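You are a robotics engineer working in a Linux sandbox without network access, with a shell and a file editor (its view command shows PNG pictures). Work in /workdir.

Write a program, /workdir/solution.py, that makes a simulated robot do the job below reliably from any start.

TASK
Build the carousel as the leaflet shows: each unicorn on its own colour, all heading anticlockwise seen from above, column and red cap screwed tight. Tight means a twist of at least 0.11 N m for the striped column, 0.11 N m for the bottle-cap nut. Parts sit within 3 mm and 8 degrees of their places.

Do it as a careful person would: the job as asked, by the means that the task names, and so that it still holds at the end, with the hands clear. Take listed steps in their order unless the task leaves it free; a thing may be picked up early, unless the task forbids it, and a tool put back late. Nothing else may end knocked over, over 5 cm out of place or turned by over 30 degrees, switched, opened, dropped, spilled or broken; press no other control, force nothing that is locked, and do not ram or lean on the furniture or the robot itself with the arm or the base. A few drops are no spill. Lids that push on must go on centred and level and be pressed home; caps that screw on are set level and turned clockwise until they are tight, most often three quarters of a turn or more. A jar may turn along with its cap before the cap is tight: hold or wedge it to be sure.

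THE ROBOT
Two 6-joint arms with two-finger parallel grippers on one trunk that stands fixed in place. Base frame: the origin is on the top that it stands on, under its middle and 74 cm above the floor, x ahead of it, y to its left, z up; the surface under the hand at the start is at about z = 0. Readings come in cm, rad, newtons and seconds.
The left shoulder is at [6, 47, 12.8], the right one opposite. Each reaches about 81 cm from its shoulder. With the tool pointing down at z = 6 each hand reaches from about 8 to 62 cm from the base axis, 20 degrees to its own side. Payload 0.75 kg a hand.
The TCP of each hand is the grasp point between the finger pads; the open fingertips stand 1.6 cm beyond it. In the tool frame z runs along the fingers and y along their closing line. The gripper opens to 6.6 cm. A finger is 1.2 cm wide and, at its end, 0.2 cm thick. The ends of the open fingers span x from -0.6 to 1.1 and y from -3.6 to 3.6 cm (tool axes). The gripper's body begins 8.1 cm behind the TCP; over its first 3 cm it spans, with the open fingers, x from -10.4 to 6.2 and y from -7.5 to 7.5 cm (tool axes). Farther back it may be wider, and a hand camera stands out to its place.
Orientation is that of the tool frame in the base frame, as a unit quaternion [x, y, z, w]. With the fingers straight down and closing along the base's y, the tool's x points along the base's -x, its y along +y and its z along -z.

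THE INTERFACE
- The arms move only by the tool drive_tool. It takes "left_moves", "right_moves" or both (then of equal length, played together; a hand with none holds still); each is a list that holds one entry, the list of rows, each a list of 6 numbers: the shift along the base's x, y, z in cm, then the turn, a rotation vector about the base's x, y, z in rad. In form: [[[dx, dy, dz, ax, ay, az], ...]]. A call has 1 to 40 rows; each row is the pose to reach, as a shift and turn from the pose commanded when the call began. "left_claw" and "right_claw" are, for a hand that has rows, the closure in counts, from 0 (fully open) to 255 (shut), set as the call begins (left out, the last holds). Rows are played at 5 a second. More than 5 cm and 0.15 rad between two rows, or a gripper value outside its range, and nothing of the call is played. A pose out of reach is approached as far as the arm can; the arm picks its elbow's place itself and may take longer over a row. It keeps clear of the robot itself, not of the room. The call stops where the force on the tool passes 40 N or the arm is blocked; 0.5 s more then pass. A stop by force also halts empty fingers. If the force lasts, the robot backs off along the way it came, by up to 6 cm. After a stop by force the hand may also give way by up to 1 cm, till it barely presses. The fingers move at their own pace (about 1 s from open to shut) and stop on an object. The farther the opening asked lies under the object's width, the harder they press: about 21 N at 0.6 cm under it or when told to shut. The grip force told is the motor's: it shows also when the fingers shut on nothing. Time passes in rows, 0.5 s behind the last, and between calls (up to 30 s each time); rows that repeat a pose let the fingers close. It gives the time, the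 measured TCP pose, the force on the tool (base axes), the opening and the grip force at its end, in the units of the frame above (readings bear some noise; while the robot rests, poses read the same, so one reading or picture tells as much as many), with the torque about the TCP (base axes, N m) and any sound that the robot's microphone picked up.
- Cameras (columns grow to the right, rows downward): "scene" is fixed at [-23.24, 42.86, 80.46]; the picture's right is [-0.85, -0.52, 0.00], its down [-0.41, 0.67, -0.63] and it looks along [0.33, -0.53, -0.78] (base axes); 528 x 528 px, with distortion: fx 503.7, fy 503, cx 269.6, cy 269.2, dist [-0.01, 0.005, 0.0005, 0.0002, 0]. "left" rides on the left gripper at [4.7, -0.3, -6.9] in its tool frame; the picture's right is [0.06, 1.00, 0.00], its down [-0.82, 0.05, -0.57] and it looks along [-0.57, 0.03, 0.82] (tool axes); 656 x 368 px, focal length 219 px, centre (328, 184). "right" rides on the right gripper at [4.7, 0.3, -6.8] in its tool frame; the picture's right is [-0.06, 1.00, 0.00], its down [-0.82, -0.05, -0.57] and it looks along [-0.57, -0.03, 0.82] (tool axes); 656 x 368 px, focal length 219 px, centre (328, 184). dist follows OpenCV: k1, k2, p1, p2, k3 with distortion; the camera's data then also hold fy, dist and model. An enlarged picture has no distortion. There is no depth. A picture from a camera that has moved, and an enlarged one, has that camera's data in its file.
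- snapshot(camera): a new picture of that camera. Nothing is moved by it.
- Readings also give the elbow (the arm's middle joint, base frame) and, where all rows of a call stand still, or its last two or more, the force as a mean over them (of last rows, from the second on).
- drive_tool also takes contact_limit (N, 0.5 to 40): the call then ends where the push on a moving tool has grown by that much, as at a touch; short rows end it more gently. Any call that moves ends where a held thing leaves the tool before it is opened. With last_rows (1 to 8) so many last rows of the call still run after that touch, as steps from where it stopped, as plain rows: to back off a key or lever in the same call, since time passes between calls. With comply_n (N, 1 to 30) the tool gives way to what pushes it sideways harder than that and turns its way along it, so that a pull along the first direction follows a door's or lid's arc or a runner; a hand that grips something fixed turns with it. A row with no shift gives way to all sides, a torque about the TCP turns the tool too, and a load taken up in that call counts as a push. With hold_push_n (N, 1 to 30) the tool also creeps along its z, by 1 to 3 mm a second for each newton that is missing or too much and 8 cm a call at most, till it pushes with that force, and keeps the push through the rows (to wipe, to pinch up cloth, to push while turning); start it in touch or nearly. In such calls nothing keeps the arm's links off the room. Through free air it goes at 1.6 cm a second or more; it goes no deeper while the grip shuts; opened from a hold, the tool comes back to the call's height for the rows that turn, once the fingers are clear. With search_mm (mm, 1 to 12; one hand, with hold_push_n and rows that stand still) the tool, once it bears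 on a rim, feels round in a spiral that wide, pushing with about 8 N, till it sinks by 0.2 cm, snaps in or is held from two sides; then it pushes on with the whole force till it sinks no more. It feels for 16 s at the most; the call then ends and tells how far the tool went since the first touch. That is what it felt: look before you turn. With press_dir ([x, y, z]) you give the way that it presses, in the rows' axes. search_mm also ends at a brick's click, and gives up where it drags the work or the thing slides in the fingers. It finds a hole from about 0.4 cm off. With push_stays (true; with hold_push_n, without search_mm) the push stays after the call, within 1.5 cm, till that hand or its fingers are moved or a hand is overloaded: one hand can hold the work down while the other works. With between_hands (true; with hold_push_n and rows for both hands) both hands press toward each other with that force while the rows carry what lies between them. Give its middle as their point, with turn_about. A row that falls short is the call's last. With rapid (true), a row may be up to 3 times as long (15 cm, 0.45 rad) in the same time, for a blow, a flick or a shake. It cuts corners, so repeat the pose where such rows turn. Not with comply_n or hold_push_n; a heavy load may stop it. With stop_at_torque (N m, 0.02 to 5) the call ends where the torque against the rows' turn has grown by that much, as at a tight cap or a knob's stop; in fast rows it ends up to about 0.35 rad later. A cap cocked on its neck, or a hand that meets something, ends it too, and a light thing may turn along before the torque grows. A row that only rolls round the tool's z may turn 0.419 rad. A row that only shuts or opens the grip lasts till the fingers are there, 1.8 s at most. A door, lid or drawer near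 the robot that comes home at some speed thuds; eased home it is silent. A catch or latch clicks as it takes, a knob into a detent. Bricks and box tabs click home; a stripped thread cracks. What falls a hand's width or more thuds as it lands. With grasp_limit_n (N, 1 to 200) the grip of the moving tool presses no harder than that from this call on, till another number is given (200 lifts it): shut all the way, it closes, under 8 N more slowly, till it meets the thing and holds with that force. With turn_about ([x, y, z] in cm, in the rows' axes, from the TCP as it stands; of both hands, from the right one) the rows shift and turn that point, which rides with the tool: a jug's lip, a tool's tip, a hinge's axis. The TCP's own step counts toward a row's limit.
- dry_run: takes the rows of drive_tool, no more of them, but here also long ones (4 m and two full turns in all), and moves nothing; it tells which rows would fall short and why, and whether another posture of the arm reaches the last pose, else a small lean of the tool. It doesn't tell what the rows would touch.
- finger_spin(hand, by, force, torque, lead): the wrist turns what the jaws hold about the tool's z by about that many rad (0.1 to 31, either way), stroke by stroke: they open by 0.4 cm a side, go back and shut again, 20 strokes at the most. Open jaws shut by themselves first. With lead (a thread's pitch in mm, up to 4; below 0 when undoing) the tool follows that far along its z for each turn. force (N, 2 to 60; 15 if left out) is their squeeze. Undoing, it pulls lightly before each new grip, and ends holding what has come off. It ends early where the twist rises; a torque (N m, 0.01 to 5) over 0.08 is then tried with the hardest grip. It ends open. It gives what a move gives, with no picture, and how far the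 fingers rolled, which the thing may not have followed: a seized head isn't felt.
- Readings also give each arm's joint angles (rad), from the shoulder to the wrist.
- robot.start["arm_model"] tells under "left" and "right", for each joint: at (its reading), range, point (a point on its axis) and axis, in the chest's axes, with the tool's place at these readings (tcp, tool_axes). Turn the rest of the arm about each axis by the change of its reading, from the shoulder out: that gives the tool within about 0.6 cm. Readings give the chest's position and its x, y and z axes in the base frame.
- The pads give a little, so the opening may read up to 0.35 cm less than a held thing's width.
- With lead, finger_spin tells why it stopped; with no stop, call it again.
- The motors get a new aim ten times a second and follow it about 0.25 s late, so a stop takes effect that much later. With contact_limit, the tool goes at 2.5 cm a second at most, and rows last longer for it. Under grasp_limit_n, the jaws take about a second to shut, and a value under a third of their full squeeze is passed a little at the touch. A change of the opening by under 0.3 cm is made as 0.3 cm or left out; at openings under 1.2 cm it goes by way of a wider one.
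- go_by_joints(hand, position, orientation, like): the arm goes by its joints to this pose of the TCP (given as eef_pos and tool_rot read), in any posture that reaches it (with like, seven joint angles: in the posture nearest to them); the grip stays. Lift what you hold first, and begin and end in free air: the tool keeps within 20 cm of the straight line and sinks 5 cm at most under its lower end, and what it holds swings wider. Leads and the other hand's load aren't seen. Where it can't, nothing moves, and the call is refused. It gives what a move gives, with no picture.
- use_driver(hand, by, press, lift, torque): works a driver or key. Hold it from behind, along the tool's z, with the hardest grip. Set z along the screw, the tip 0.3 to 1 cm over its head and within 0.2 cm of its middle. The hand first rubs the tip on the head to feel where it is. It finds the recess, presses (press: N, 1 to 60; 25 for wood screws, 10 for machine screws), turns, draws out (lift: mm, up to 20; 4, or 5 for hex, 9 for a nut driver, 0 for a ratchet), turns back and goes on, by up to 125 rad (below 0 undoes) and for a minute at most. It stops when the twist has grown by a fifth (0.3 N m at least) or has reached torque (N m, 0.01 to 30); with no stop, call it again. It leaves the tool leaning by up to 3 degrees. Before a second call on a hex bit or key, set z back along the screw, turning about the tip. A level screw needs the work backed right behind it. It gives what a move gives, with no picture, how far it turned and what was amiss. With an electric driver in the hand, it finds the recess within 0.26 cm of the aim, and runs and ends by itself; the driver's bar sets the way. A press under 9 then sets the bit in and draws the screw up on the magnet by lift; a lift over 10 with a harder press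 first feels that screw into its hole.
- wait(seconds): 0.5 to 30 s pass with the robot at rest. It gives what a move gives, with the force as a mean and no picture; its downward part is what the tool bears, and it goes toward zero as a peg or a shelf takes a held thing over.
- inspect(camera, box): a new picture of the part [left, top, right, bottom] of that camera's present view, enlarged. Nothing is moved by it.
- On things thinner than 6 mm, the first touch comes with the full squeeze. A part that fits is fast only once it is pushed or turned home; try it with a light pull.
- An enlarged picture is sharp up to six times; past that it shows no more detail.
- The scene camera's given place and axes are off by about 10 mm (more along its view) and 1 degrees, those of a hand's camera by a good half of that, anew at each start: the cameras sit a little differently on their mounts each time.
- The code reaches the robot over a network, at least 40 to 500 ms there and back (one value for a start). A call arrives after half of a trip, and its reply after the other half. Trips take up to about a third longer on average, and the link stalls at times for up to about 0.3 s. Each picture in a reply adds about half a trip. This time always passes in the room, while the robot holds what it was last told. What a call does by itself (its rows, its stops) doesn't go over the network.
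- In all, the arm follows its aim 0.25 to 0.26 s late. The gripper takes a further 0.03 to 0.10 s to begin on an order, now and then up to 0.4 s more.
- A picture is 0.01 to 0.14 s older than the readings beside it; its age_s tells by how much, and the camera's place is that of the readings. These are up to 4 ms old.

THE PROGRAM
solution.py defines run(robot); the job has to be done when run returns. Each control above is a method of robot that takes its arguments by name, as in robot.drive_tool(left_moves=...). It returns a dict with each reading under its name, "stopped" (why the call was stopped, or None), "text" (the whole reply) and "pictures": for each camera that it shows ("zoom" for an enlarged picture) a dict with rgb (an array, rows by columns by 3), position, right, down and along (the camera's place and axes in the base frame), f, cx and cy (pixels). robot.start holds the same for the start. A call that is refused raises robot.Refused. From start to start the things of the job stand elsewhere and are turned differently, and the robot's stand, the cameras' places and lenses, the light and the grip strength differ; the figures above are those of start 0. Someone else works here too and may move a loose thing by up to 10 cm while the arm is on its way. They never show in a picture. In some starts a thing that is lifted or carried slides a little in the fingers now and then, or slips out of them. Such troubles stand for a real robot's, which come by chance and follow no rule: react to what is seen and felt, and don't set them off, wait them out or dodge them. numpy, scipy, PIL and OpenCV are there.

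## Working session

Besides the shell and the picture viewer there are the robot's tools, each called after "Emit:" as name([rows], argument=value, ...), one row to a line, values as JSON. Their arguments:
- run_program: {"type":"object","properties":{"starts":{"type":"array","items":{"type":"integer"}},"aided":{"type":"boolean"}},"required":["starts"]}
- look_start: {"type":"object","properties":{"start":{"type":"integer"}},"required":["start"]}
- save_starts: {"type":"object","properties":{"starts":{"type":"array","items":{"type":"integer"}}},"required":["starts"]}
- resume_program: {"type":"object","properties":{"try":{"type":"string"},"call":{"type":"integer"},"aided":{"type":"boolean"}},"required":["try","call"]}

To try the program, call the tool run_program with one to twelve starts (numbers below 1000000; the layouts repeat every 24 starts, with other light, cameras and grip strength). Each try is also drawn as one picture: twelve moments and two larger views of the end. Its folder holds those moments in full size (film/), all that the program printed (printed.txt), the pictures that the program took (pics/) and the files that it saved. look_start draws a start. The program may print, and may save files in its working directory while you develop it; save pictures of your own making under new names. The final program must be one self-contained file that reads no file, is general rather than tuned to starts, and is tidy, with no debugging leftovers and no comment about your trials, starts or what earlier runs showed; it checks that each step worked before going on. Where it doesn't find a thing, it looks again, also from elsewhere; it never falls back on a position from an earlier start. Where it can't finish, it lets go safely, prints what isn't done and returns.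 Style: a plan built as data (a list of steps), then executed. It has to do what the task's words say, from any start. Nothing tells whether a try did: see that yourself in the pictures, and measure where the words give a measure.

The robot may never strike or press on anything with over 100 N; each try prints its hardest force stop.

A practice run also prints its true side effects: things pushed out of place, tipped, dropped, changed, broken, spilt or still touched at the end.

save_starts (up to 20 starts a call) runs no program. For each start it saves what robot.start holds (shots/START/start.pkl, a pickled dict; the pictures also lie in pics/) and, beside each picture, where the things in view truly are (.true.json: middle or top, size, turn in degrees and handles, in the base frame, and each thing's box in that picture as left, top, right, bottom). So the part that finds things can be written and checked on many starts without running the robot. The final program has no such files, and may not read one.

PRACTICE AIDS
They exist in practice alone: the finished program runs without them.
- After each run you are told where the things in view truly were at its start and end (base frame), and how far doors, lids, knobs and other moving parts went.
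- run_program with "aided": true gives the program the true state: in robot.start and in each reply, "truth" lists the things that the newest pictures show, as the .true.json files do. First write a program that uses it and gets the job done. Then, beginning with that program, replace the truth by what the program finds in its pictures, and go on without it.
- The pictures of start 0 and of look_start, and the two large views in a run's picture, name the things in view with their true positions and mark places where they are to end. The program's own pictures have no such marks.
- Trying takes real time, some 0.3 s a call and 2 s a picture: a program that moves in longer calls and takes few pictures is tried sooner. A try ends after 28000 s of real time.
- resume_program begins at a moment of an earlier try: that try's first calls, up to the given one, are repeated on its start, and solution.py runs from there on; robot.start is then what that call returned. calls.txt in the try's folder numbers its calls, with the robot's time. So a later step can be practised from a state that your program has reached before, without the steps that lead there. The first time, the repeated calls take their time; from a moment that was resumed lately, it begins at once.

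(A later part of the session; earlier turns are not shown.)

```bash
cd /workdir/s; cat d_arm.py
```

```text
# ---------------------------------------------------------------- the arms

JOINTS = [0, 1, 3, 4, 5, 6]
OPEN = 6.6
TIP = 1.6  # the fingertips, beyond the grasp point
ROLL = 2.8  # how far the wrist turns either way
LEAD = .125 / (2 * np.pi)  # the threads' way for each radian


def finger_outline(opening):
    """The edges of both fingers that the hand's camera sees, in the tool frame."""
    edges = []
    for sign in (-1, 1):
        near, far, root, back, heel = (np.array([x, sign * (y + opening / 2), z]) for x, y, z in (
            (.99, -.005, 1.61), (.031, -.018, 1.594), (-1.549, .426, -2.7), (.989, .193, 1.61), (1.557, 1.432, -1.2)))
        edges += [line(.9 * near + .1 * far, .1 * near + .9 * far, 14, (0, -sign, 0), 'black', 'lit', darker=1),
                  line(.97 * far + .03 * root, root, 40, (0, -sign, 0), 'black', 'lit', darker=1),
                  line(.97 * back + .03 * heel, heel, 40, (1, 0, 0), 'black', 'lit', darker=1)]
    return edges


def cover_fingers(view, opening):
    """Masks the fingers in a view from their own hand, given in the tool frame."""
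    corners = np.array([(.99, 0, 1.61), (.03, 0, 1.59), (-2.7, .75, -5.8), (-2.7, 20, -5.8), (1.8, 40, -2.3),
                        (1.8, 1.9, -2.3), (.99, .19, 1.61)]) + [0, opening / 2, 0]
    for sign in (-1, 1):
        uv = np.round(view.project(corners * [1, sign, 1])).clip(-30000, 30000).astype(np.int32)
        cv2.fillPoly(view.covered, [uv], 1)
        cv2.polylines(view.covered, [uv], True, 1, 5)


# The hand's convex pieces, each between two rectangles (x, x, y, y, z): finger, its root, rail, camera, motor, wrist.
HAND = np.array([((0, 1, 0, .2, TIP), (-2.7, 2.8, 0, 3.2, -6)), ((-2.7, 2.8, 0, 3.2, -6), (-2.7, 2.8, 0, 3.2, -8)),
                 ((-2.7, 2.7, -7.5, 7.5, -8.1), (-3.5, 3.5, -7.5, 7.5, -12)),
                 ((3.2, 6.2, -2.2, 2.2, -6.5), (3.2, 6.5, -2.2, 2.2, -11)),
                 ((-10.4, -3.5, -2.5, 2.5, -9), (-10.4, -3.5, -2.5, 2.5, -15)),
                 ((-3.5, 3.5, -3.5, 3.5, -12), (-3.5, 3.5, -3.5, 3.5, -23))])


def hand_pieces(opening):
    """Points that fill each piece of the hand."""
    pieces = [np.array([(x, y, z) for x0, x1, y0, y1, z in np.linspace(*piece, 4)
                        for x in (x0, (x0 + x1) / 2, x1) for y in (y0, (y0 + y1) / 2, y1)]) for piece in HAND]
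    return [(piece + [0, opening / 2, 0]) * [1, sign, 1] for piece in pieces[:2] for sign in (-1, 1)] + pieces[2:]


def hand_distance(X, opening):
    """How far points, given in the tool frame, lie from the hand."""
    x, y, z = X[:, 0], np.abs(X[:, 1]) - opening / 2 * (np.arange(len(HAND)) < 2)[:, None], X[:, 2]
    front, back = HAND.transpose(1, 2, 0)[..., None]
    x0, x1, y0, y1, z0 = front + (back - front) * ramp(z, front[4], back[4])
    return np.sqrt(((x - x.clip(x0, x1)) ** 2 + (y - y.clip(y0, y1)) ** 2 + (z - z0) ** 2).min(0))


class Arm:
    """One arm with its camera. Its poses are the true ones, as far as the flaws of its joints are known."""

    def __init__(self, robot, readings, side):
        self.robot, self.readings, self.side = robot, readings, side
        model = robot.start['arm_model'][side]
        chest = pose(readings['chest position'], np.transpose(readings['chest axes']))
        self.zero, self.limits = np.array(model['at'])[JOINTS], np.array(model['range'])[JOINTS]
        self.limits[3:5] = [-1.9, 1.9], [.3, self.limits[4, 1]]
        self.pivots = moved(chest, model['point'])[JOINTS]
        self.axes = unit(np.array(model['axis'])[JOINTS] @ chest[:3, :3].T)
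        self.home = chest @ pose(model['tcp'], Rotation.from_matrix(np.transpose(model['tool_axes'])).as_matrix())
        self.shoulder = self.pivots[1]
        self.flaws = np.zeros(12)  # each joint's offset, then its sag under load
        self.lens = View(robot.start['pictures'][side]).moved(inv(self.chain(self.q)[0]))  # in the tool frame
        self.sign = np.sign(self.shoulder[1])
        self.clockwise = np.sign(self.axes[5] @ self.home[:3, 2])  # the sense of the last joint
        self.tint = np.ones(3, np.float32)  # the camera's colour cast
        self.aim, self.trim = self.q, np.zeros(6)  # the joints' command, and how far off it they were found to rest
        self.load, self.grip = None, None  # the part in the hand, and its pose in the tool frame

    def reading(self, name):
        return np.array(self.readings[f'{self.side}_{name}'])

    def call(self, control, **arguments):
        try:
            reply = getattr(self.robot, control)(**arguments)
        except self.robot.Refused as refusal:
            raise Trouble(f'the {self.side} arm refused: {refusal}') from None
        self.readings.update({key: value for key, value in reply.items() if key != 'pictures'})
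        if self.load:
            self.load.T = self.tool @ self.grip
        return reply

    def chain(self, q):
        """The tool's pose and Jacobian of a flawless arm."""
        T, pivots, axes = np.eye(4), np.zeros((6, 3)), np.zeros((6, 3))
        for i in range(6):
            pivots[i], axes[i] = moved(T, self.pivots[i]), T[:3, :3] @ self.axes[i]
            R = cv2.Rodrigues(axes[i] * (q[i] - self.zero[i]))[0]
            T = pose(pivots[i] - R @ pivots[i], R) @ T
        T = T @ self.home
        return T, np.r_[np.cross(axes, T[:3, 3] - pivots).T, axes.T]

    def bend(self, q):
        """By how much the joints stand off their readings."""
        T, J = self.chain(q)
        load = J.T @ np.r_[-UP, np.cross(T[:3, :3] @ [-1, 0, -12], -UP)] / 40
        return self.flaws[:6] + self.flaws[6:] * load

    def tool_at(self, q):
        return self.chain(q + self.bend(q))[0]

    @property
    def q(self):
        q = self.reading('joint angles')[JOINTS]
        T, J = self.chain(q)
        return q + np.linalg.lstsq(J[:3], self.reading('eef_pos') - T[:3, 3], rcond=.05)[0]

    @property
    def tool(self):
        return self.tool_at(self.q)

    @property
    def opening(self):
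        return float(self.reading('opening'))

    def holds(self, part):
        return max(.35 * part.width, part.width - .45) < self.opening < part.width + .25

    def solve(self, T, near=None):
        """The joint readings that put the tool at T, or None if it is out of reach."""
        wrist = moved(T, [0, 0, -norm(self.home[:3, 3] - self.pivots[4])]) - self.shoulder
        if norm(wrist) > norm(self.pivots[2] - self.shoulder) + norm(self.pivots[4] - self.pivots[2]) - .4:
            return None
        if near is None:
            was = self.pivots[4] - self.shoulder
            swing = wrap(np.arctan2(wrist[1], wrist[0]) - np.arctan2(was[1], was[0])) * self.axes[0, 2]
            q = np.array([self.zero[0] + swing, norm(wrist) / 30 - 1.5, 3.6 - norm(wrist) / 22, 0, 1.5, 0])
            q[5] = rotvec(inv(self.chain(q)[0]) @ T)[2] * self.clockwise
        else:
            q = near + self.bend(near)
        weights = np.repeat([1, 20], 3)
        for _ in range(40):
            there, J = self.chain(q)
            miss, J = gap_to(there, T) * weights, J * weights[:, None]
            if norm(miss) < .003:
                q = q - self.bend(q - self.bend(q))
                q = wrap(q) if near is None else q
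                return q if (q > self.limits[:, 0] + .03).all() and (q < self.limits[:, 1] - .03).all() else None
            step = np.linalg.solve(J.T @ J + .3 * np.eye(6), J.T @ miss)
            q += step * min(1, .4 / np.abs(step).max())
        return None

    def ease(self, q):
        """A mark for a posture: 0 for a comfortable one, less for one that is stretched or twisted."""
        return -float(3 * ramp(q[2], .7, .2) + ramp(abs(q[5]), .5, 3) + ramp(abs(q[3]), .5, 1.8) + 2 * ramp(q[4], .7, .3))

    def straight(self, q, T, pace=1.):
        """Joint readings along the straight way from q to T, or None."""
        start, path = self.tool_at(q), []
        gap = gap_to(start, T)
        n = int(max(norm(gap[:3]) / pace, norm(gap[3:]) / .1)) + 1
        for i in range(n):
            q = self.solve(between(start, T, (i + 1) / n), q)
            if q is None:
                return None
            path.append(q)
        return path

    def swing(self, a, b):
        """Joint readings along the way by the joints from a to b."""
        poses = [self.chain(q)[0] for q in np.linspace(a, b, 9)]
        gaps = np.array([gap_to(A, B) for A, B in zip(poses, poses[1:])])
        n = int(8 * max(norm(gaps[:, :3]).max() / 3.5, norm(gaps[:, 3:]).max() / .115)) + 1
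        return list(np.linspace(a, b, n + 1)[1:])

    def droop(self, q):
        """By how much the joints rest off their command, and the half width of their friction."""
        sag = np.array([0, .0155 + .016 * q[1], .0065, 0, 0, 0])
        return sag + self.trim, np.array([.003, .006 + .6 * sag[1], .007, .003, .005, .004])

    def anchor(self):
        """Gives the arm a known command that leaves it where it is."""
        self.aim = self.q - self.droop(self.q)[0]
        T = self.chain(self.aim)[0]
        with suppress(Trouble):
            self.call('go_by_joints', hand=self.side, position=T[:3, 3].tolist(), like=self.reading('joint angles').tolist(),
                      orientation=Rotation.from_matrix(T[:3, :3]).as_quat().tolist())

    def command(self, aims, opening=None, **options):
        """Plays a list of joint commands. Tells why it was stopped, if it was."""
        if opening is not None:
            options[f'{self.side}_claw'] = int(round(255 * (1 - min(opening, OPEN) / OPEN)))
        for first in range(0, len(aims), 24):
            start, batch = self.chain(self.aim)[0], aims[first:first + 24]
            rows = [gap_to(start, self.chain(aim)[0]).tolist() for aim in batch]
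            stopped, self.aim = self.call('drive_tool', **{f'{self.side}_moves': [rows]}, **options)['stopped'], batch[-1]
            if stopped:
                self.anchor()
            if self.load and not self.holds(self.load):
                raise Trouble(f'the {self.load.name} slipped out of the {self.side} hand')
            if stopped:
                return stopped

    def play(self, path, **options):
        """Moves along a list of joint readings, with the joints' sag and friction made up for."""
        path = [self.q, *path, path[-1]]
        steps = np.diff(path[:-1], axis=0)
        aims = []
        for q, step in zip(path, [steps[0], *steps, steps[-1]]):
            sag, friction = self.droop(q)
            aims.append(q - sag + .9 * friction * np.clip(step / (.2 * np.abs(step[:5]).max() + .0003), -1, 1))
        return self.command(aims + [path[-1] - sag], **options)

    def way_to(self, *poses, pace=1.):
        path = [self.q]
        for T in poses:
            leg = self.straight(path[-1], T, pace)
            if leg is None:
                raise Trouble(f'the {self.side} hand cannot reach that far')
            path += leg
        return path[1:]

    def slide(self, T, pace=1., **options):
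        return self.play(self.way_to(T, pace=pace), **options)

    def settle(self, T, within=.12, rise=1.):
        """Comes down to T through free air, again and again until it rests near enough."""
        path = self.way_to(T)
        for _ in range(5):
            if self.play(path):
                raise Trouble(f'the {self.side} hand met something')
            self.trim += .7 * (self.q - path[-1])
            if norm(gap_to(self.tool, T) * [1, 1, .5, 5, 5, 2]) < within:
                break
            top = self.straight(path[-1], raised(T, rise), 2) or path
            aside = np.maximum(.012 - np.abs(top[-1] - path[-1]), 0) * np.sign(self.q - path[-1])
            path = [path[-1] + share * (top[-1] - path[-1] + aside) for share in (.5, 1, .75, .5, .25, 0)]

    def set_opening(self, opening):
        if abs(opening - self.opening) > .1:
            self.command([self.aim] * (5 if abs(opening - self.opening) > 2.5 else 3), opening)

    def wind_back(self):
        """Turns the last joint alone anticlockwise, as far as it goes."""
        turn = (-self.clockwise * ROLL - self.aim[5]) * np.eye(6)[5]
        self.command(list(np.linspace(self.aim, self.aim + turn, int(norm(turn) / .4) + 2)[1:]))

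    def circling(self, axis, turns, push):
        """Leans down by push (cm), and gives the commands that then turn the hand clockwise about an upright axis."""
        path, start = [self.q], raised(self.tool, -push)
        for turn in turns:
            path.append(self.solve(pose(axis - turn * LEAD * UP, -turn * UP) @ pose(-axis) @ start, path[-1]))
            if path[-1] is None:
                raise Trouble(f'the {self.side} hand cannot turn that far')
        sag, friction = self.droop(path[0])
        aims = np.array(path) - sag + friction * np.sign(path[1] - path[0]) * [0, 1, 1, 0, 0, 0]
        self.command([aims[:2].mean(0), aims[1]])
        return list(aims[2:])

    def relax(self):
        self.command([self.q - self.droop(self.q)[0]] * 2)

    def spin(self, axis, push):
        """Turns as far as the wrist goes. Tells whether the twist rose before that."""
        angle = max(ROLL - self.clockwise * self.q[5], .1)
        stopped = self.command(self.circling(axis, np.linspace(0, angle, int(angle / .14) + 2), push), stop_at_torque=.1)
        self.relax()
        return bool(stopped)

    def wring(self, axis, push, wanted):
        """Turns on in small steps until the wrist bears the twist wanted. Gives the most that it bore twice running."""
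        twists = [0]
        for aim in self.circling(axis, np.arange(0, 1.2, .05), push):
            self.command([aim] * 2)
            twists.append(-self.reading('wrist_torque') @ self.tool[:3, 2])
            if min(twists[-2:]) > wanted:
                break
        self.relax()
        return np.minimum(twists[1:], twists[:-1]).max()

    def aimed(self, point, yaw, elevation, distance, off=20):
        """The tool pose from which the camera looks down at a point, off degrees beside the fingers' direction."""
        T, slope = hand_pose((0, 0, 0), yaw, 90 - elevation - off), np.radians(elevation)
        eye = point - distance * (bearing(yaw) * np.cos(slope) - UP * np.sin(slope))
        return shifted(T, eye - moved(T, self.lens.T[:3, 3]))

    def heading(self, point):
        """The yaw of the way from the shoulder to a point."""
        return np.degrees(np.arctan2(point[1] - self.shoulder[1], point[0] - self.shoulder[0]))

    def body(self):
        """Points on the hand and the forearm."""
        tool = self.tool
        forearm = np.linspace(moved(tool, [0, 0, -20]), self.reading('elbow'), 10)
        return np.concatenate([moved(tool, piece) for piece in hand_pieces(self.opening)]
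                              + [forearm + 3 * way for way in np.r_[np.eye(3), -np.eye(3)]])

    def picture(self, box=None):
        """A picture whose camera pose is given in the tool frame, as mounted by design."""
        if box is None:
            view = View(self.call('snapshot', camera=self.side)['pictures'][self.side])
        else:
            view = View(self.call('inspect', camera=self.side, box=[int(round(b)) for b in box])['pictures']['zoom'])
        return view.moved(inv(self.chain(self.q)[0]))

    def find_mount(self):
        """Works out from the fingers' outlines how the camera really sits on the hand."""
        self.set_opening(OPEN)
        self.lens = self.picture()
        middle = self.lens.project([0, 0, 0])
        shots = [(self.lens, self.opening)]
        for opening in (4.5, 2.5):
            self.set_opening(opening)
            shots.append((self.picture(np.r_[middle - [131, 74], middle + [131, 74]]), self.opening))
        fits = [Fit([self.lens], lambda eye: finger_outline(shots[0][1]), pose((x, y, z)), (.5, .01))
                for x in (-.7, 0, .7) for y in (-.7, 0, .7) for z in (-.4, .4)]
        best = max(fits, key=lambda fit: fit.support)
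        x = np.r_[best.T[:3, 3], rotvec(best.T)]
        for reach in (4, 2):
            finds = [find_edges(view, finger_outline(opening), pose(x[:3], x[3:]), reach)[0] for view, opening in shots]

            def misses(x):
                return np.concatenate([x / np.repeat([.45, .01], 3)] + [
                    ((uv - view.project(moved(pose(x[:3], x[3:]), X))) * normal).sum(1) / .4
                    for (view, _), (X, uv, normal, _) in zip(shots, finds)])
            x = least_squares(misses, x, loss='soft_l1').x
        self.lens = self.lens.moved(inv(pose(x[:3], x[3:])))
        return best.share

    def look(self, at=None):
        """A view in the base frame with the fingers masked, enlarged to the points given."""
        tool, box = self.tool, None
        if at is not None:
            size = np.array(self.lens.covered.shape[::-1])
            uv = self.lens.project(moved(inv(tool), at)).clip(0, size)
            span = np.maximum(uv.max(0) - uv.min(0), size / 5)
            span = size * (span / size).max()
            corner = ((uv.max(0) + uv.min(0) - span) / 2).clip(0, size - span)
            box = np.r_[corner, corner + span] if span[0] < .9 * size[0] else None
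        view = self.picture(box)
        view.T, view.image = self.lens.T, view.image / self.tint
        cover_fingers(view, self.opening)
        view.arm, view.q = self, self.q
        return view.moved(tool)
```

```bash
cd /workdir/s; cat e_cell.py g_plan.py
```

```text
# ---------------------------------------------------------------- the table and the ways about it

BOARD = .6  # the top of the boards that the parts lie on


class Cell:
    """Both arms, and what is known of the parts on the table."""

    def __init__(self, robot):
        readings = dict(robot.start)
        self.arms = [Arm(robot, readings, side) for side in ('left', 'right')]
        self.base, self.deck, self.canopy, self.column = Base(), Deck(), Canopy(), Column()
        self.unicorns, self.cap, self.spacer = [Unicorn(colour) for colour in COLOURS], Cap(), Spacer()
        self.parts = [self.base, self.deck, self.canopy, self.column, *self.unicorns, self.cap, self.spacer]
        self.fixtures = [Trunk()]
        self.fixtures[0].T = pose()
        self.built = [self.base]

    def other(self, arm):
        return self.arms[arm is self.arms[0]]

    def known(self, *but):
        return [part for part in self.parts + self.fixtures if part.T is not None and part not in but]

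    def gauge(self, arm, opening=None, skip=(), moving=True):
        """A function that tells how far the hand keeps from all else at a tool pose.

        For a hand that is moving, its load, the table and the other arm count as well."""
        load, opening = arm.load if moving else None, opening or (arm.opening if arm.load else OPEN)
        cloud = [moved(part.T, part.skin) for part in self.known(load, *skip)] + [self.other(arm).body()] * moving
        cloud, own = np.concatenate(cloud), np.concatenate(hand_pieces(opening) + ([moved(arm.grip, load.skin)] if load else []))
        ground = BOARD + (12.4 if self.column.T is None else 1.5) if moving else -9

        def room(T):
            near, X = moved(inv(T), cloud[norm(cloud - moved(T, [0, 0, -7])) < 20]), moved(T, own)
            leaflet = np.maximum(30 + X[:, 2] / 3 - X[:, 0], X[:, 2] - 27.5).min()
            gaps = [4, X[:, 2].min() - ground, leaflet if leaflet > 1 else np.exp((leaflet - 1) / 6)]
            if len(near):
                gaps.append(hand_distance(near, opening).min())
                gaps += [load.distance(moved(inv(arm.grip), near)).min()] if load else []
            return min(gaps)
        return room

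    def rest_pose(self, arm):
        return hand_pose((19, 28 * arm.sign, 24), -70 * arm.sign)

    def travel(self, arm, T, **options):
        """Takes the hand to T by a way that keeps clear of everything."""
        start, goal, room = arm.q, arm.solve(T), self.gauge(arm)
        if goal is None:
            raise Trouble(f'the {arm.side} hand cannot reach that far')
        ends = [(arm.tool, start), (T, goal)]
        lifts = [[(rise, arm.solve(shifted(end, rise * way), q)) for rise in (0, 4, 8, 13)
                  for way in [UP, unit(arm.shoulder * [1, 1, 0] - end[:3, 3] * [1, 1, 0]) + .5 * UP][:1 + (rise > 0)]]
                 for end, q in ends]
        routes = [(a + b + extra, [start, p, *via, q, goal]) for a, p in lifts[0] for b, q in lifts[1]
                  if p is not None and q is not None for extra, via in ((0, []), (15, [arm.solve(self.rest_pose(arm))]))]
        at_ends, best = [(end[:3, 3], room(end)) for end, _ in ends], (.3, None)
        for _, stops in sorted(routes, key=lambda route: route[0]):
            path, worst = [q for a, b in zip(stops, stops[1:]) if norm(a - b) > .01 for q in arm.swing(a, b)] or [goal], 9
            for q in path:
                there = arm.tool_at(q)
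                wanted = min(2.5, *(.8 * gap + .25 * norm(there[:3, 3] - end) for end, gap in at_ends))
                worst = min(worst, (room(there) + .01) / (max(wanted, 0) + .01))
                if worst < best[0]:
                    break
            best = max(best, (worst, path), key=lambda choice: choice[0])
            if worst >= 1:
                break
        if best[1] is None:
            raise Trouble(f'there is no free way for the {arm.side} hand')
        arm.trim *= 0
        if arm.play(best[1], **options) or norm(gap_to(arm.tool, T)[:3]) > 3.5:
            raise Trouble(f'the {arm.side} hand was held up on its way')

    def rest(self, arm):
        if norm(gap_to(arm.tool, self.rest_pose(arm))) > 3:
            self.travel(arm, self.rest_pose(arm))

    def free(self, arm, poses, gap=1.5):
        """Those of the tool poses that the hand can take."""
        room = self.gauge(arm)
        return (T for T in poses if room(T) > gap and arm.solve(T) is not None)

    # ------------------------------------------------------------ seeing

    def look(self, arm, at=None):
        """A view with the other hand masked as well."""
        view, other = arm.look(at), self.other(arm)
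        for piece in hand_pieces(other.opening):
            view.cover(moved(other.tool, piece))
        return view

    def outline(self, parts, T):
        """The outline of these parts in the frame T, without what other parts hide, as a function of the eye."""
        bodies = [(part, inv(T) @ part.T) for part in self.known()]

        def outline(eye):
            edges = []
            for part, local in bodies:
                if part in parts:
                    own = merged([edge.moved(local) for edge in part.outline(moved(inv(local), eye))])
                    X = np.concatenate([edge.X for edge in own])
                    hidden = np.any([other.hides(moved(inv(L), X), moved(inv(L), eye), .04)
                                     for other, L in bodies if other is not part], axis=0)
                    for edge, gone in zip(own, np.split(hidden, np.cumsum([len(edge.X) for edge in own]))):
                        edge.shown &= ~gone
                    edges += own
            return edges
        return outline

    def put(self, part, T):
        """Notes a part's new pose. What is built moves as one."""
        if part in self.built and part.T is not None:
            move = T @ inv(part.T)
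            for other in self.built:
                other.T = move @ other.T
        part.T = T

    def search(self, views, part, low, high):
        """The best pose of a part between two corners of the table, and how well the views bear it out."""
        built = part in self.built
        others = [other for other in self.known(part, *self.built * built) if other.size > 13]
        best, was, level = (0, 0, None), part.T, part.level if built else BOARD - .1
        for score, guess in candidates(views, part, (*low, level), (*high, level), others):
            self.put(part, guess)
            outline = self.outline([part], guess)
            near = [view for view in views if view.sees(view.project(part.frame(0))).mean() > .4]
            if near and score > .5 * best[1]:
                starts = [guess @ yawed(turn) for turn in ((-12, 0, 12) if len(part.turns) > 1 else (0,))]
                T = max((Fit(near, outline, start, (.7, part.slack), .7) for start in starts), key=lambda fit: fit.merit).T
                fits = [Fit([view], outline, T, (.2, .02), .3) for view in near]
                share = sum(fit.support for fit in fits) / (sum(fit.sought for fit in fits) + 10)
                best = max(best, (share, score, T), key=lambda found: found[0] ** 2 * found[1])
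        self.put(part, was)
        return best

    def find_again(self, arm, part):
        """Looks for a part around where it was, from more and more sides."""
        views, middle = [], part.place
        for turn, elevation in ((0, 62), (60, 60), (-60, 60), (180, 80)):
            views += self.views_of(arm, middle, 12 + part.size / 2, [(arm.heading(middle) + turn, elevation, 32)])
            share, _, T = self.search(views, part, middle[:2] - 12, middle[:2] + 12)
            if share > .5:
                return self.put(part, T)
        raise Trouble(f'the {part.name} is nowhere to be seen')

    def locate(self, arm):
        """Finds the carousel, which may have been pushed or turned."""
        self.find_again(arm, [part for part in self.built if part.size > 13][-1])

    def find_base(self, view):
        """The fit of the base in a view whose pose may be well off, or None."""
        guesses = [T for _, T in candidates([view], self.base, (8, -16, 0), (32, 16, 0), most=2)]
        fits = [Fit([view], self.base.outline, shifted(T, way), (2, (.08, .08, .001)), 1.5)
                for T in guesses for way in (0 * UP, 1.5 * UP, -1.5 * UP)]
        return max((fit for fit in fits if fit.share > .6), key=lambda fit: fit.merit, default=None)

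    def calibrate(self, _):
        """Finds the base, and each arm's flaws from how the base's look changes with the posture."""
        sightings = []
        for arm in self.arms:
            arm.anchor()
            self.rest(arm)
        for arm in self.arms:
            arm.find_mount()
            arm.set_opening(OPEN)
            for turn, elevation, distance in ((0, 60, 28), (0, 45, 38), (50, 58, 24), (0, 82, 21), (-55, 60, 24), (-130, 88, 24),
                                              (110, 80, 26), (0, 55, 26)):
                middle = 2 * UP + (self.base.place if sightings else [19, 0, 0])
                poses = [arm.aimed(middle, arm.heading(middle) + arm.sign * turn, elevation, distance + more) for more in (0, 4, 8)]
                for T in self.free(arm, poses):
                    self.travel(arm, T)
                    view = self.look(arm, self.base.frame(3) if sightings else None)
                    fit = self.find_base(view)
                    if fit:
                        sightings.append((arm, view.q, inv(arm.tool_at(view.q)) @ fit.T))
                        self.adjust(sightings)
                        table = view.project(moved(fit.T, rings(60, (9.3, 0), (10, 0))))
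                        table = view.image[view.pixels(table)][view.sees(table)]
                        arm.tint *= np.median(table / (table.mean(1, keepdims=True) + 1e-3), axis=0) ** .7
                    break
            self.rest(arm)
            if sum(seen[0] is arm for seen in sightings) < 4:
                raise Trouble(f'the {arm.side} camera does not make out the base')

    def adjust(self, sightings):
        """Sets the flaws with which all sightings show one base flat on the table. Gives how far off each one is."""
        def misses(x):
            for arm, flaws in zip(self.arms, x[:24].reshape(2, 12)):
                arm.flaws = flaws
            seen = [arm.tool_at(q) @ T for arm, q, T in sightings]
            return np.concatenate([np.r_[(T[:3, 3] - [*x[24:], 0]) / .1, T[:2, 2] / .005] for T in seen] + [x[:24] / .03])
        arm, q, T = sightings[-1]
        x = least_squares(misses, np.r_[self.arms[0].flaws, self.arms[1].flaws, moved(arm.tool_at(q), T[:3, 3])[:2]],
                          x_scale=np.repeat([.03, 1], [24, 2]), ftol=1e-3, loss='soft_l1', f_scale=1.5).x
        self.base.T = pose([*x[24:], 0])
        return norm(misses(x)[:-24].reshape(-1, 5))

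    def views_of(self, arm, middle, radius, ways):
        """Views of a patch of the table from these directions: yaw, elevation and distance."""
        views = []
        for yaw, elevation, distance in ways:
            poses = [arm.aimed(np.r_[middle[:2], 3], yaw, elevation + steeper, distance + more, 20)
                     for more in (0, 4, 8) for steeper in (0, 12)]
            for T in self.free(arm, poses):
                self.travel(arm, T)
                views.append(self.look(arm, np.r_[middle[:2], 3] + ring(8) * radius))
                break
        return views

    def survey(self, parts):
        """Finds the loose parts."""
        sides = []
        for arm in self.arms:
            sides.append([view for x, y, yaw, elevation in ((12, 22, -90, 68), (10, 25, -175, 60), (12, 26, 90, 75), (18, 24, -5, 60))
                          for view in self.views_of(arm, (x, y * arm.sign), 18, [(yaw * arm.sign, elevation, 33)])])
            self.rest(arm)
        for part in parts:
            found = [(*self.search(views, part, (-8, 24 * arm.sign - 20), (40, 24 * arm.sign + 20)), arm, views)
                     for arm, views in zip(self.arms, sides)]
            share, score, part.T, arm, views = max(found, key=lambda f: f[0] ** 2 * f[1])
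            if share < .35 and part.T is not None:
                views += self.views_of(arm, part.place, 8, [(arm.heading(part.place) + turn, 55, 24) for turn in (-70, 0, 70)])
                share, score, part.T = self.search(views, part, part.place[:2] - 10, part.place[:2] + 10)
            if share < .3:
                raise Trouble(f'the {part.name} is nowhere to be seen')


# ---------------------------------------------------------------- the plan

UNICORNS = [f'{colour} unicorn' for colour in COLOURS]
ATTEMPTS = 5

# What is to be done, the step that does it, and the parts that it is about.
PLAN = [('finding the base', Job.calibrate, []),
        ('finding the parts', Job.survey, ['deck', 'canopy', 'column', *UNICORNS, 'cap', 'spacer']),
        ('spacer on the stud', Job.put_on, ['spacer']),
        ('deck on the spacer', Job.put_on, ['deck']),
        ('column on the stud', Job.put_on, ['column']),
        ('column screwed tight', Job.screw, ['column']),
        *[(f'{nth} unicorn on its colour', Job.put_on, UNICORNS) for nth in ('first', 'second', 'third', 'fourth', 'fifth')],
        ('canopy on the column', Job.put_on, ['canopy']),
        ('cap on the stud', Job.put_on, ['cap']),
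        ('cap screwed tight', Job.screw, ['cap']),
        ('hands clear', Job.clear_up, [])]


def carry_out(job, step, names):
    """Does one step, again after each mishap. Tells whether it worked."""
    job.part = None
    for attempt in range(ATTEMPTS):
        try:
            if attempt:
                job.recover()
            step(job, [part for part in job.parts if part.name in names])
            return True
        except Trouble as trouble:
            print(f'Trouble: {trouble}.')
    return False


def run(robot):
    job = Job(robot)
    for n, (_, step, names) in enumerate(PLAN):
        if not carry_out(job, step, names):
            job.give_up()
            print('Not done:', '; '.join(goal for goal, _, _ in PLAN[n:]))
            return
    print('The carousel is built.')
```

```bash
cd /workdir/s; cat f_job.py
```

```text
# ---------------------------------------------------------------- taking and placing

TIGHT = .11  # N m


class Job(Cell):
    """The moves that build the carousel."""

    def __init__(self, robot):
        super().__init__(robot)
        self.part, self.origin, self.watcher = None, None, None  # the part at hand, where it was taken from, who watches

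    def seat(self, part):
        """Where the part belongs."""
        if part in self.unicorns:
            return self.deck.T @ self.deck.slot(part.colour)
        return self.base.T @ pose(part.level * UP)

    def entry(self, part):
        """How far above its seat the part begins to engage."""
        if part in self.unicorns:
            return SLOT_TOP - .4
        return (7.6 if part.level < 7.6 else self.column.level + 12.4) - part.level

    def height(self, part):
        """How far the part is above its seat."""
        return part.place[2] - self.seat(part)[2, 3]

    def marks(self, part):
        """The parts of the carousel by which the seat of this one is found."""
        if part in self.unicorns:
            return [self.deck]
        return {self.column: [self.base, self.deck], self.canopy: [self.deck, self.column],
                self.cap: [self.canopy, self.column]}.get(part, [self.base])

    # ------------------------------------------------------------ choosing

    def settings(self, arm, part, grip):
        """The part's poses at its seat that the hand can serve with this grip, best first, each after its mark."""
        room, seat, choices = self.gauge(arm, part.width + 1.2, [part], False), self.seat(part), []
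        for T in [seat] if part.flat else [seat @ yawed(yaw) for yaw in range(0, 360, 15)]:
            tool = T @ inv(grip)
            q = arm.solve(raised(tool, self.entry(part) + 1.5))
            if q is not None and arm.solve(tool, q) is not None and room(tool) > .2:
                choices.append((arm.ease(q) + min(room(tool), 2), T))
        return sorted(choices, key=lambda choice: -choice[0])

    def choose_grasp(self, arm, part):
        """The best tool pose for taking the part, in the part's frame, after a mark for how good it is."""
        room, best, setting = self.gauge(arm, part.width + 1.6, [part], False), (-9, None), {}
        for grasp in part.grasps():
            T = part.T @ grasp
            gap = min(room(T), room(raised(T, 3)))
            q = arm.solve(T) if gap > .15 else None
            if q is not None and arm.solve(raised(T, 7), q) is not None:
                kind = tuple(np.round((grasp[:3, :3] if part.flat else grasp[2, :3]).ravel(), 2))
                if kind not in setting:
                    setting[kind] = max([mark for mark, _ in self.settings(arm, part, inv(grasp))], default=-20)
                mark = 2 * min(gap, 1.5) + arm.ease(q) + setting[kind] - (180 - tilt_of(T)) / 60
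                best = max(best, (mark, grasp), key=lambda choice: choice[0])
        return best

    def choose(self, parts):
        """The mark, hand, part and grasp with which one of these parts is best brought to its seat."""
        choices = [(mark - norm(part.place - arm.shoulder) / 60, arm, part, grasp) for arm in self.arms for part in parts
                   if norm(part.place - arm.shoulder) < 70 for mark, grasp in [self.choose_grasp(arm, part)] if mark > -9]
        return max(choices, key=lambda choice: choice[0], default=(-9, None, None, None))

    # ------------------------------------------------------------ seeing closely

    def refit(self, arm, part, reach=.7):
        """Looks at a part that should be near where it is believed to be."""
        view = self.look(arm, part.frame(reach + .5))
        starts = [shifted(part.T, reach * way) for way in (0 * UP, .6 * UP, -.6 * UP, *ring(4) * .8)]
        fit = best_fit([view], self.outline([part], part.T), starts, (.8 * reach, part.slack), reach, .7)
        if fit.share < .5 or fit.support < 12:
            raise Trouble(f'the {part.name} is not where it was')
        part.T = fit.T

    def fit_load(self, arm, views):
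        """Finds the load's pose in views that are given in the tool frame. It may have swung between the pads."""
        part, pad = arm.load, pose((.35, 0, 1))
        part.T, grip = arm.tool @ arm.grip, part.squared(arm.grip) if part.flat else arm.grip
        starts = [pad @ pose(turn=(0, angle, 0)) @ inv(pad) @ grip for angle in np.radians([0, -8, 8, -18, 18, -30, 30])]
        fit = best_fit(views, self.outline([part], part.T), starts, part.play, .6, .6)
        if fit.share < .4:
            raise Trouble(f'the {part.name} is not in the hand as it should be')
        arm.grip = fit.T
        part.T = arm.tool @ arm.grip

    def check_load(self, arm):
        """Sees with the hand's own camera how a round load sits in the fingers."""
        if not arm.load.flat:
            self.fit_load(arm, [self.look(arm, arm.load.frame(1)).moved(inv(arm.tool))])

    def watch(self, arm, points, across, elevations):
        """Puts a hand where its camera sees these points, looking as nearly along the line across as it can."""
        middle, choices = points.mean(0), []
        for yaw in arm.heading(middle) + np.arange(-105, 106, 15):
            for elevation in elevations:
                for distance in (19, 23, 27):
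                    poses = [arm.aimed(middle, yaw, elevation, distance, off) for off in (15, 30, 42)]
                    eye = moved(poses[0], arm.lens.T[:3, 3])
                    hidden = np.any([part.hides(moved(inv(part.T), points), moved(inv(part.T), eye), .12)
                                     for part in self.known()], axis=0).mean()
                    mark = min(abs(bearing(yaw) @ across), .9) - 3 * hidden - distance / 50 - abs(elevation - elevations[0]) / 100
                    choices += [(mark - k / 20, T) for k, T in enumerate(poses)]
        for T in self.free(arm, (T for _, T in sorted(choices, key=lambda choice: -choice[0])), 3):
            return self.travel(arm, T, opening=OPEN)
        raise Trouble(f'the {arm.side} hand finds no place to watch from')

    def register(self, view, parts, at):
        """The move that takes these parts of the carousel to where the view shows them, or None."""
        slack = (.5, (.012, .012, .03 if self.deck in parts else .001))
        starts = [shifted(at, view.T[:3, :3] @ way) for way in (0 * UP, *ring(4) * .7)]
        fit = best_fit([view], self.outline(parts, at), starts, slack, .7, .66)
        return fit.T @ inv(at) if fit.share > .5 and fit.support > 20 else None

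    def measure(self, arm):
        """Sees with both hands how the held part stands to its seat."""
        part, marks, views = arm.load, self.marks(arm.load), []
        at, scene = raised(self.seat(part), self.entry(part)), np.r_[marks[0].frame(.3), part.frame(.5)]
        if part not in (self.deck, self.canopy):
            view = self.look(arm, scene)
            move = self.register(view, marks, at)
            if move is not None:
                self.put(self.base, move @ self.base.T)
                at = move @ at
                views.append(view.moved(inv(arm.tool)))
        view = self.look(self.other(arm), scene)
        move = self.register(view, marks, at)
        if move is None:
            raise Trouble('the carousel is not where it was')
        self.fit_load(arm, views + [view.moved(inv(arm.tool) @ inv(move))])

    def check_seat(self, watcher, part, height=0.):
        """Sees that a part that was let go sits at its seat, or that much above it."""
        marks = self.marks(part)
        self.watch(watcher, moved(part.T, part.skin[::len(part.skin) // 12]), part.T[:3, 1], (25, 35, 15))
        view = self.look(watcher, np.r_[marks[0].frame(.5), part.frame(.5)])
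        move = self.register(view, marks, part.T)
        if move is None:
            raise Trouble('the carousel is not where it was')
        self.put(self.base, move @ self.base.T)
        seat = part.T = raised(self.seat(part), height) @ yawed(0 if part.flat else yaw_of(inv(self.base.T) @ part.T))
        slack = (.07, .07, .5), (.05, .05, part.slack[2] / 5)
        fit = best_fit([view], self.outline([part], seat), [raised(seat, z) for z in (0, .4, .9, 1.5)], slack, .4, .65)
        miss = gap_to(seat, fit.T)
        if fit.share < .45 or abs(miss[2]) > .22 or norm(miss[3:5]) > .12:
            part.T = fit.T
            if fit.share < .45 or not part.thread:
                self.built.remove(part)
            raise Trouble(f'the {part.name} does not sit in its place')

    # ------------------------------------------------------------ moves

    def close(self, arm, part):
        """Shuts the fingers on the part."""
        arm.set_opening(0)
        if not arm.holds(part):
            raise Trouble(f'the fingers missed the {part.name}')
        arm.load, arm.grip, part.held = part, part.squared(inv(arm.tool) @ part.T), True
        part.T = arm.tool @ arm.grip

    def take(self, arm, part, grasp):
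        """Brings the fingers round the part, looking at it on the way, and shuts them."""
        self.rest(self.other(arm))
        top = max(part.skin[:, 2].max() - grasp[2, 3] + TIP, 2.5)
        lookouts = [raised(part.T @ grasp @ pose((0, aside, 0)), top + more) for more in (2, 5, .5) for aside in part.asides]
        self.travel(arm, next(self.free(arm, lookouts, 1), lookouts[0]), opening=OPEN)
        self.refit(arm, part)
        arm.slide(raised(part.T @ grasp, top + .5), 1.5, opening=part.width + 1.6)
        arm.settle(raised(part.T @ grasp, 2), .25)
        self.refit(arm, part, .4)
        arm.settle(part.T @ grasp, .15)
        self.close(arm, part)

    def lift(self, arm):
        """Draws the load straight up out of whatever it stands in."""
        arm.play(arm.way_to(raised(arm.tool, 2), pace=.5) + arm.way_to(raised(arm.tool, 5), pace=1.2)[2:])
        self.check_load(arm)

    def let_go(self, arm):
        part, arm.load = arm.load, None
        part.held = False
        arm.set_opening(part.width + 1.6)

    def release(self, arm):
        """Lets go and draws the fingers clear of the part."""
        above = moved(arm.load.T, arm.load.skin)[:, 2].max() - arm.tool[2, 3] + TIP
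        self.let_go(arm)
        self.rise(arm, np.clip(above, 2.5, 3.5))

    def rise(self, arm, height):
        """Goes straight up, as far as the arm reaches."""
        paths = (arm.straight(arm.q, raised(arm.tool, share * height), 1.2) for share in (1, .6, .3))
        arm.play(next(filter(None, paths), [arm.q]))

    def bring(self, arm):
        """Carries the load over its seat, and the other hand to where it can watch. Gives the load's turn there."""
        part, watcher = arm.load, self.other(arm)
        self.rest(watcher)
        settings = self.settings(arm, part, arm.grip)
        if not settings:
            raise Trouble(f'the {arm.side} hand cannot bring the {part.name} to its place')
        turn, hover = inv(self.seat(part)) @ settings[0][1], raised(settings[0][1], self.entry(part) + 1.5)
        self.travel(arm, hover @ inv(arm.grip))
        self.check_load(arm)
        arm.settle(raised(hover, -.5) @ inv(arm.grip), .4)
        points = moved(hover, np.outer([-5.5, -5] if part in (self.deck, self.canopy) else [-1.6, -1, -.5, 0], UP))
        self.watch(watcher, points, arm.tool[:3, 1], (22, 14, 30))
        return turn

    def line_up(self, arm, turn):
        """Brings the load close and straight above its seat."""
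        part = arm.load
        for _ in range(5):
            self.measure(arm)
            goal = raised(self.seat(part) @ turn, self.entry(part) + .6)
            miss = gap_to(part.T, goal)
            arm.settle(goal @ inv(arm.grip), .13)
            if norm(miss[:2]) < .3 and norm(miss[3:5]) < .035 and abs(miss[2]) < .6:
                return
        raise Trouble(f'the {part.name} cannot be lined up')

    def insert(self, arm, turn):
        """Lowers the load onto its stud or into its slot. If it lands on the rim, it is lifted and lined up anew."""
        part = arm.load
        entry = self.entry(part)
        for _ in range(5):
            self.line_up(arm, turn)
            seat = self.seat(part) @ turn
            arm.play(arm.way_to(*(seat @ pose((0, y, entry + z)) @ inv(arm.grip) for y, z in part.feel), pace=.24))
            if self.height(part) < entry - part.bite:
                if not part.thread and not part.flat:
                    arm.slide(raised(seat, -.1) @ inv(arm.grip), .45)
                return
            arm.slide(raised(seat, entry + 1) @ inv(arm.grip), .5)
        raise Trouble(f'the {part.name} does not go on')

    def turn_deck(self, arm, waiting):
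        """Turns the deck by the unicorn in the hand, so that the slot of one that is waiting gets easy to serve."""
        self.rest(self.other(arm))
        part, deck, choices = arm.load, self.deck.T, []
        hold = raised(self.seat(part), .4) @ inv(arm.grip)
        room = self.gauge(arm, 2, [self.deck, *self.unicorns], False)
        for way in (-1, 1):
            q, path = arm.q, []
            for angle in range(0, 100, 5):
                move = deck @ yawed(way * angle) @ inv(deck)
                q = arm.solve(move @ hold, q)
                if q is None or room(move @ hold) < .4 or arm.solve(raised(move @ hold, 4), q) is None:
                    break
                path.append(q)
                if angle % 15 == 0:
                    self.put(self.deck, move @ deck)
                    part.T = self.seat(part)
                    choices.append((self.choose(waiting)[0] + arm.ease(q) / 3 - angle / 150, move, list(path)))
        self.put(self.deck, deck)
        _, move, path = max(choices, key=lambda choice: choice[0], default=(0, pose(), []))
        if len(path) > 1:
            arm.play(path)
            self.put(self.deck, move @ deck)

    def regrip(self, arm, part):
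        """Takes a part that sits on its thread anew, with the wrist turned back."""
        self.let_go(arm)
        arm.wind_back()
        self.refit(arm, part, .8)
        part.T = pose(moved(part.T, part.hold[2] * UP) - part.hold[2] * UP)
        arm.settle(part.T @ part.grasp(yaw_of(arm.tool @ hand_pose((0, 0, 0), 0))), .17)
        self.close(arm, part)
        T = part.T
        self.put(self.base, yawed(yaw_of(self.base.T), part.place * [1, 1, 0]))
        part.T = T

    def take_to_screw(self, part):
        """Takes a part that sits on its thread from straight above, with the hand that reaches best."""
        choices = [(arm.ease(q * [1, 1, 1, 1, 1, 0]) - arm.clockwise * q[5] / 10, arm, part.grasp(yaw)) for arm in self.arms
                   for yaw in range(0, 360, 10) for q in [arm.solve(raised(part.T @ part.grasp(yaw), 3))]
                   if q is not None and abs(q[5]) < ROLL]
        if not choices:
            raise Trouble(f'no hand can turn the {part.name}')
        _, arm, grasp = max(choices, key=lambda choice: choice[0])
        self.take(arm, part, grasp)
        return arm

    def set_down(self, arm):
        """Puts the load back where it was taken from."""
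        part = arm.load
        self.travel(arm, raised(self.origin, 3) @ inv(arm.grip))
        arm.settle(raised(self.origin, 2) @ inv(arm.grip))
        arm.slide(self.origin @ inv(arm.grip), .3)
        self.release(arm)
        part.T = self.origin

    # ------------------------------------------------------------ steps

    def holder(self):
        return next((arm for arm in self.arms if arm.load), None)

    def put_on(self, parts):
        """Takes the best placed of these parts to its seat, or goes on with that."""
        if self.part not in self.built:
            waiting, arm = [part for part in parts if part not in self.built], self.holder()
            if arm is None:
                _, arm, self.part, grasp = self.choose(waiting)
                if arm is None:
                    self.part = waiting[0]
                    raise Trouble(f'no hand can get at the {self.part.name}')
                self.take(arm, self.part, grasp)
                self.origin = self.part.T
                self.lift(arm)
            turn = self.bring(arm)
            self.insert(arm, turn)
            if len(waiting) > 1:
                self.turn_deck(arm, [part for part in waiting if part is not self.part])
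            self.built.append(self.part)
            if self.part is not self.column:
                self.release(arm)
                self.part.T = raised(self.seat(self.part) @ turn, self.part.thread)
                self.rest(arm)
            self.watcher = self.other(arm)
        if not self.holder():
            self.check_seat(self.watcher, self.part, self.part.thread)

    def screw(self, parts):
        """Screws a part down, stroke by stroke, and tightens it."""
        part = self.part = parts[0]
        if part not in self.built:
            self.put_on(parts)
        arm, push = self.holder() or self.take_to_screw(part), .2
        self.rest(self.other(arm))
        for _ in range(14):
            seated = arm.spin(part.place * [1, 1, 0], push)
            self.regrip(arm, part)
            if seated and arm.wring(part.place * [1, 1, 0], push + .15, TIGHT + .09) > TIGHT + .07:
                self.release(arm)
                self.rest(arm)
                part.T = self.seat(part)
                return self.check_seat(self.other(arm), part)
            push = min(push + .15 * seated, .5)
        raise Trouble(f'the {part.name} does not get tight')

    def clear_up(self, _):
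        for arm in self.arms:
            self.rest(arm)

    def get_clear(self):
        """Frees both hands and takes them to rest. A part that is carried stays in the hand."""
        for arm in self.arms:
            arm.anchor()
            if arm.load and (arm.load in self.built or not arm.holds(arm.load)):
                self.let_go(arm)
            elif not arm.load and arm.opening < 3.2:
                arm.set_opening(arm.opening + 1.6)
            if self.gauge(arm)(arm.tool) < 2.5:
                self.rise(arm, 6)
        for arm in sorted(self.arms, key=lambda arm: arm.load is not None):
            self.rest(arm)

    def recover(self):
        """After a mishap: gets clear, and looks where the carousel and the part at hand are now."""
        self.get_clear()
        if self.part is not None:
            free = [arm for arm in self.arms if not arm.load]
            arm = min(free, key=lambda arm: norm(self.part.place - arm.shoulder))
            self.locate(arm)
            if self.part not in self.built and not self.holder():
                self.find_again(arm, self.part)

    def give_up(self):
        """Lets go of everything without a drop."""
        try:
            self.get_clear()
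            if self.holder():
                self.set_down(self.holder())
                self.get_clear()
        except Trouble as trouble:
            print(f'The hands could not be cleared: {trouble}.')
```

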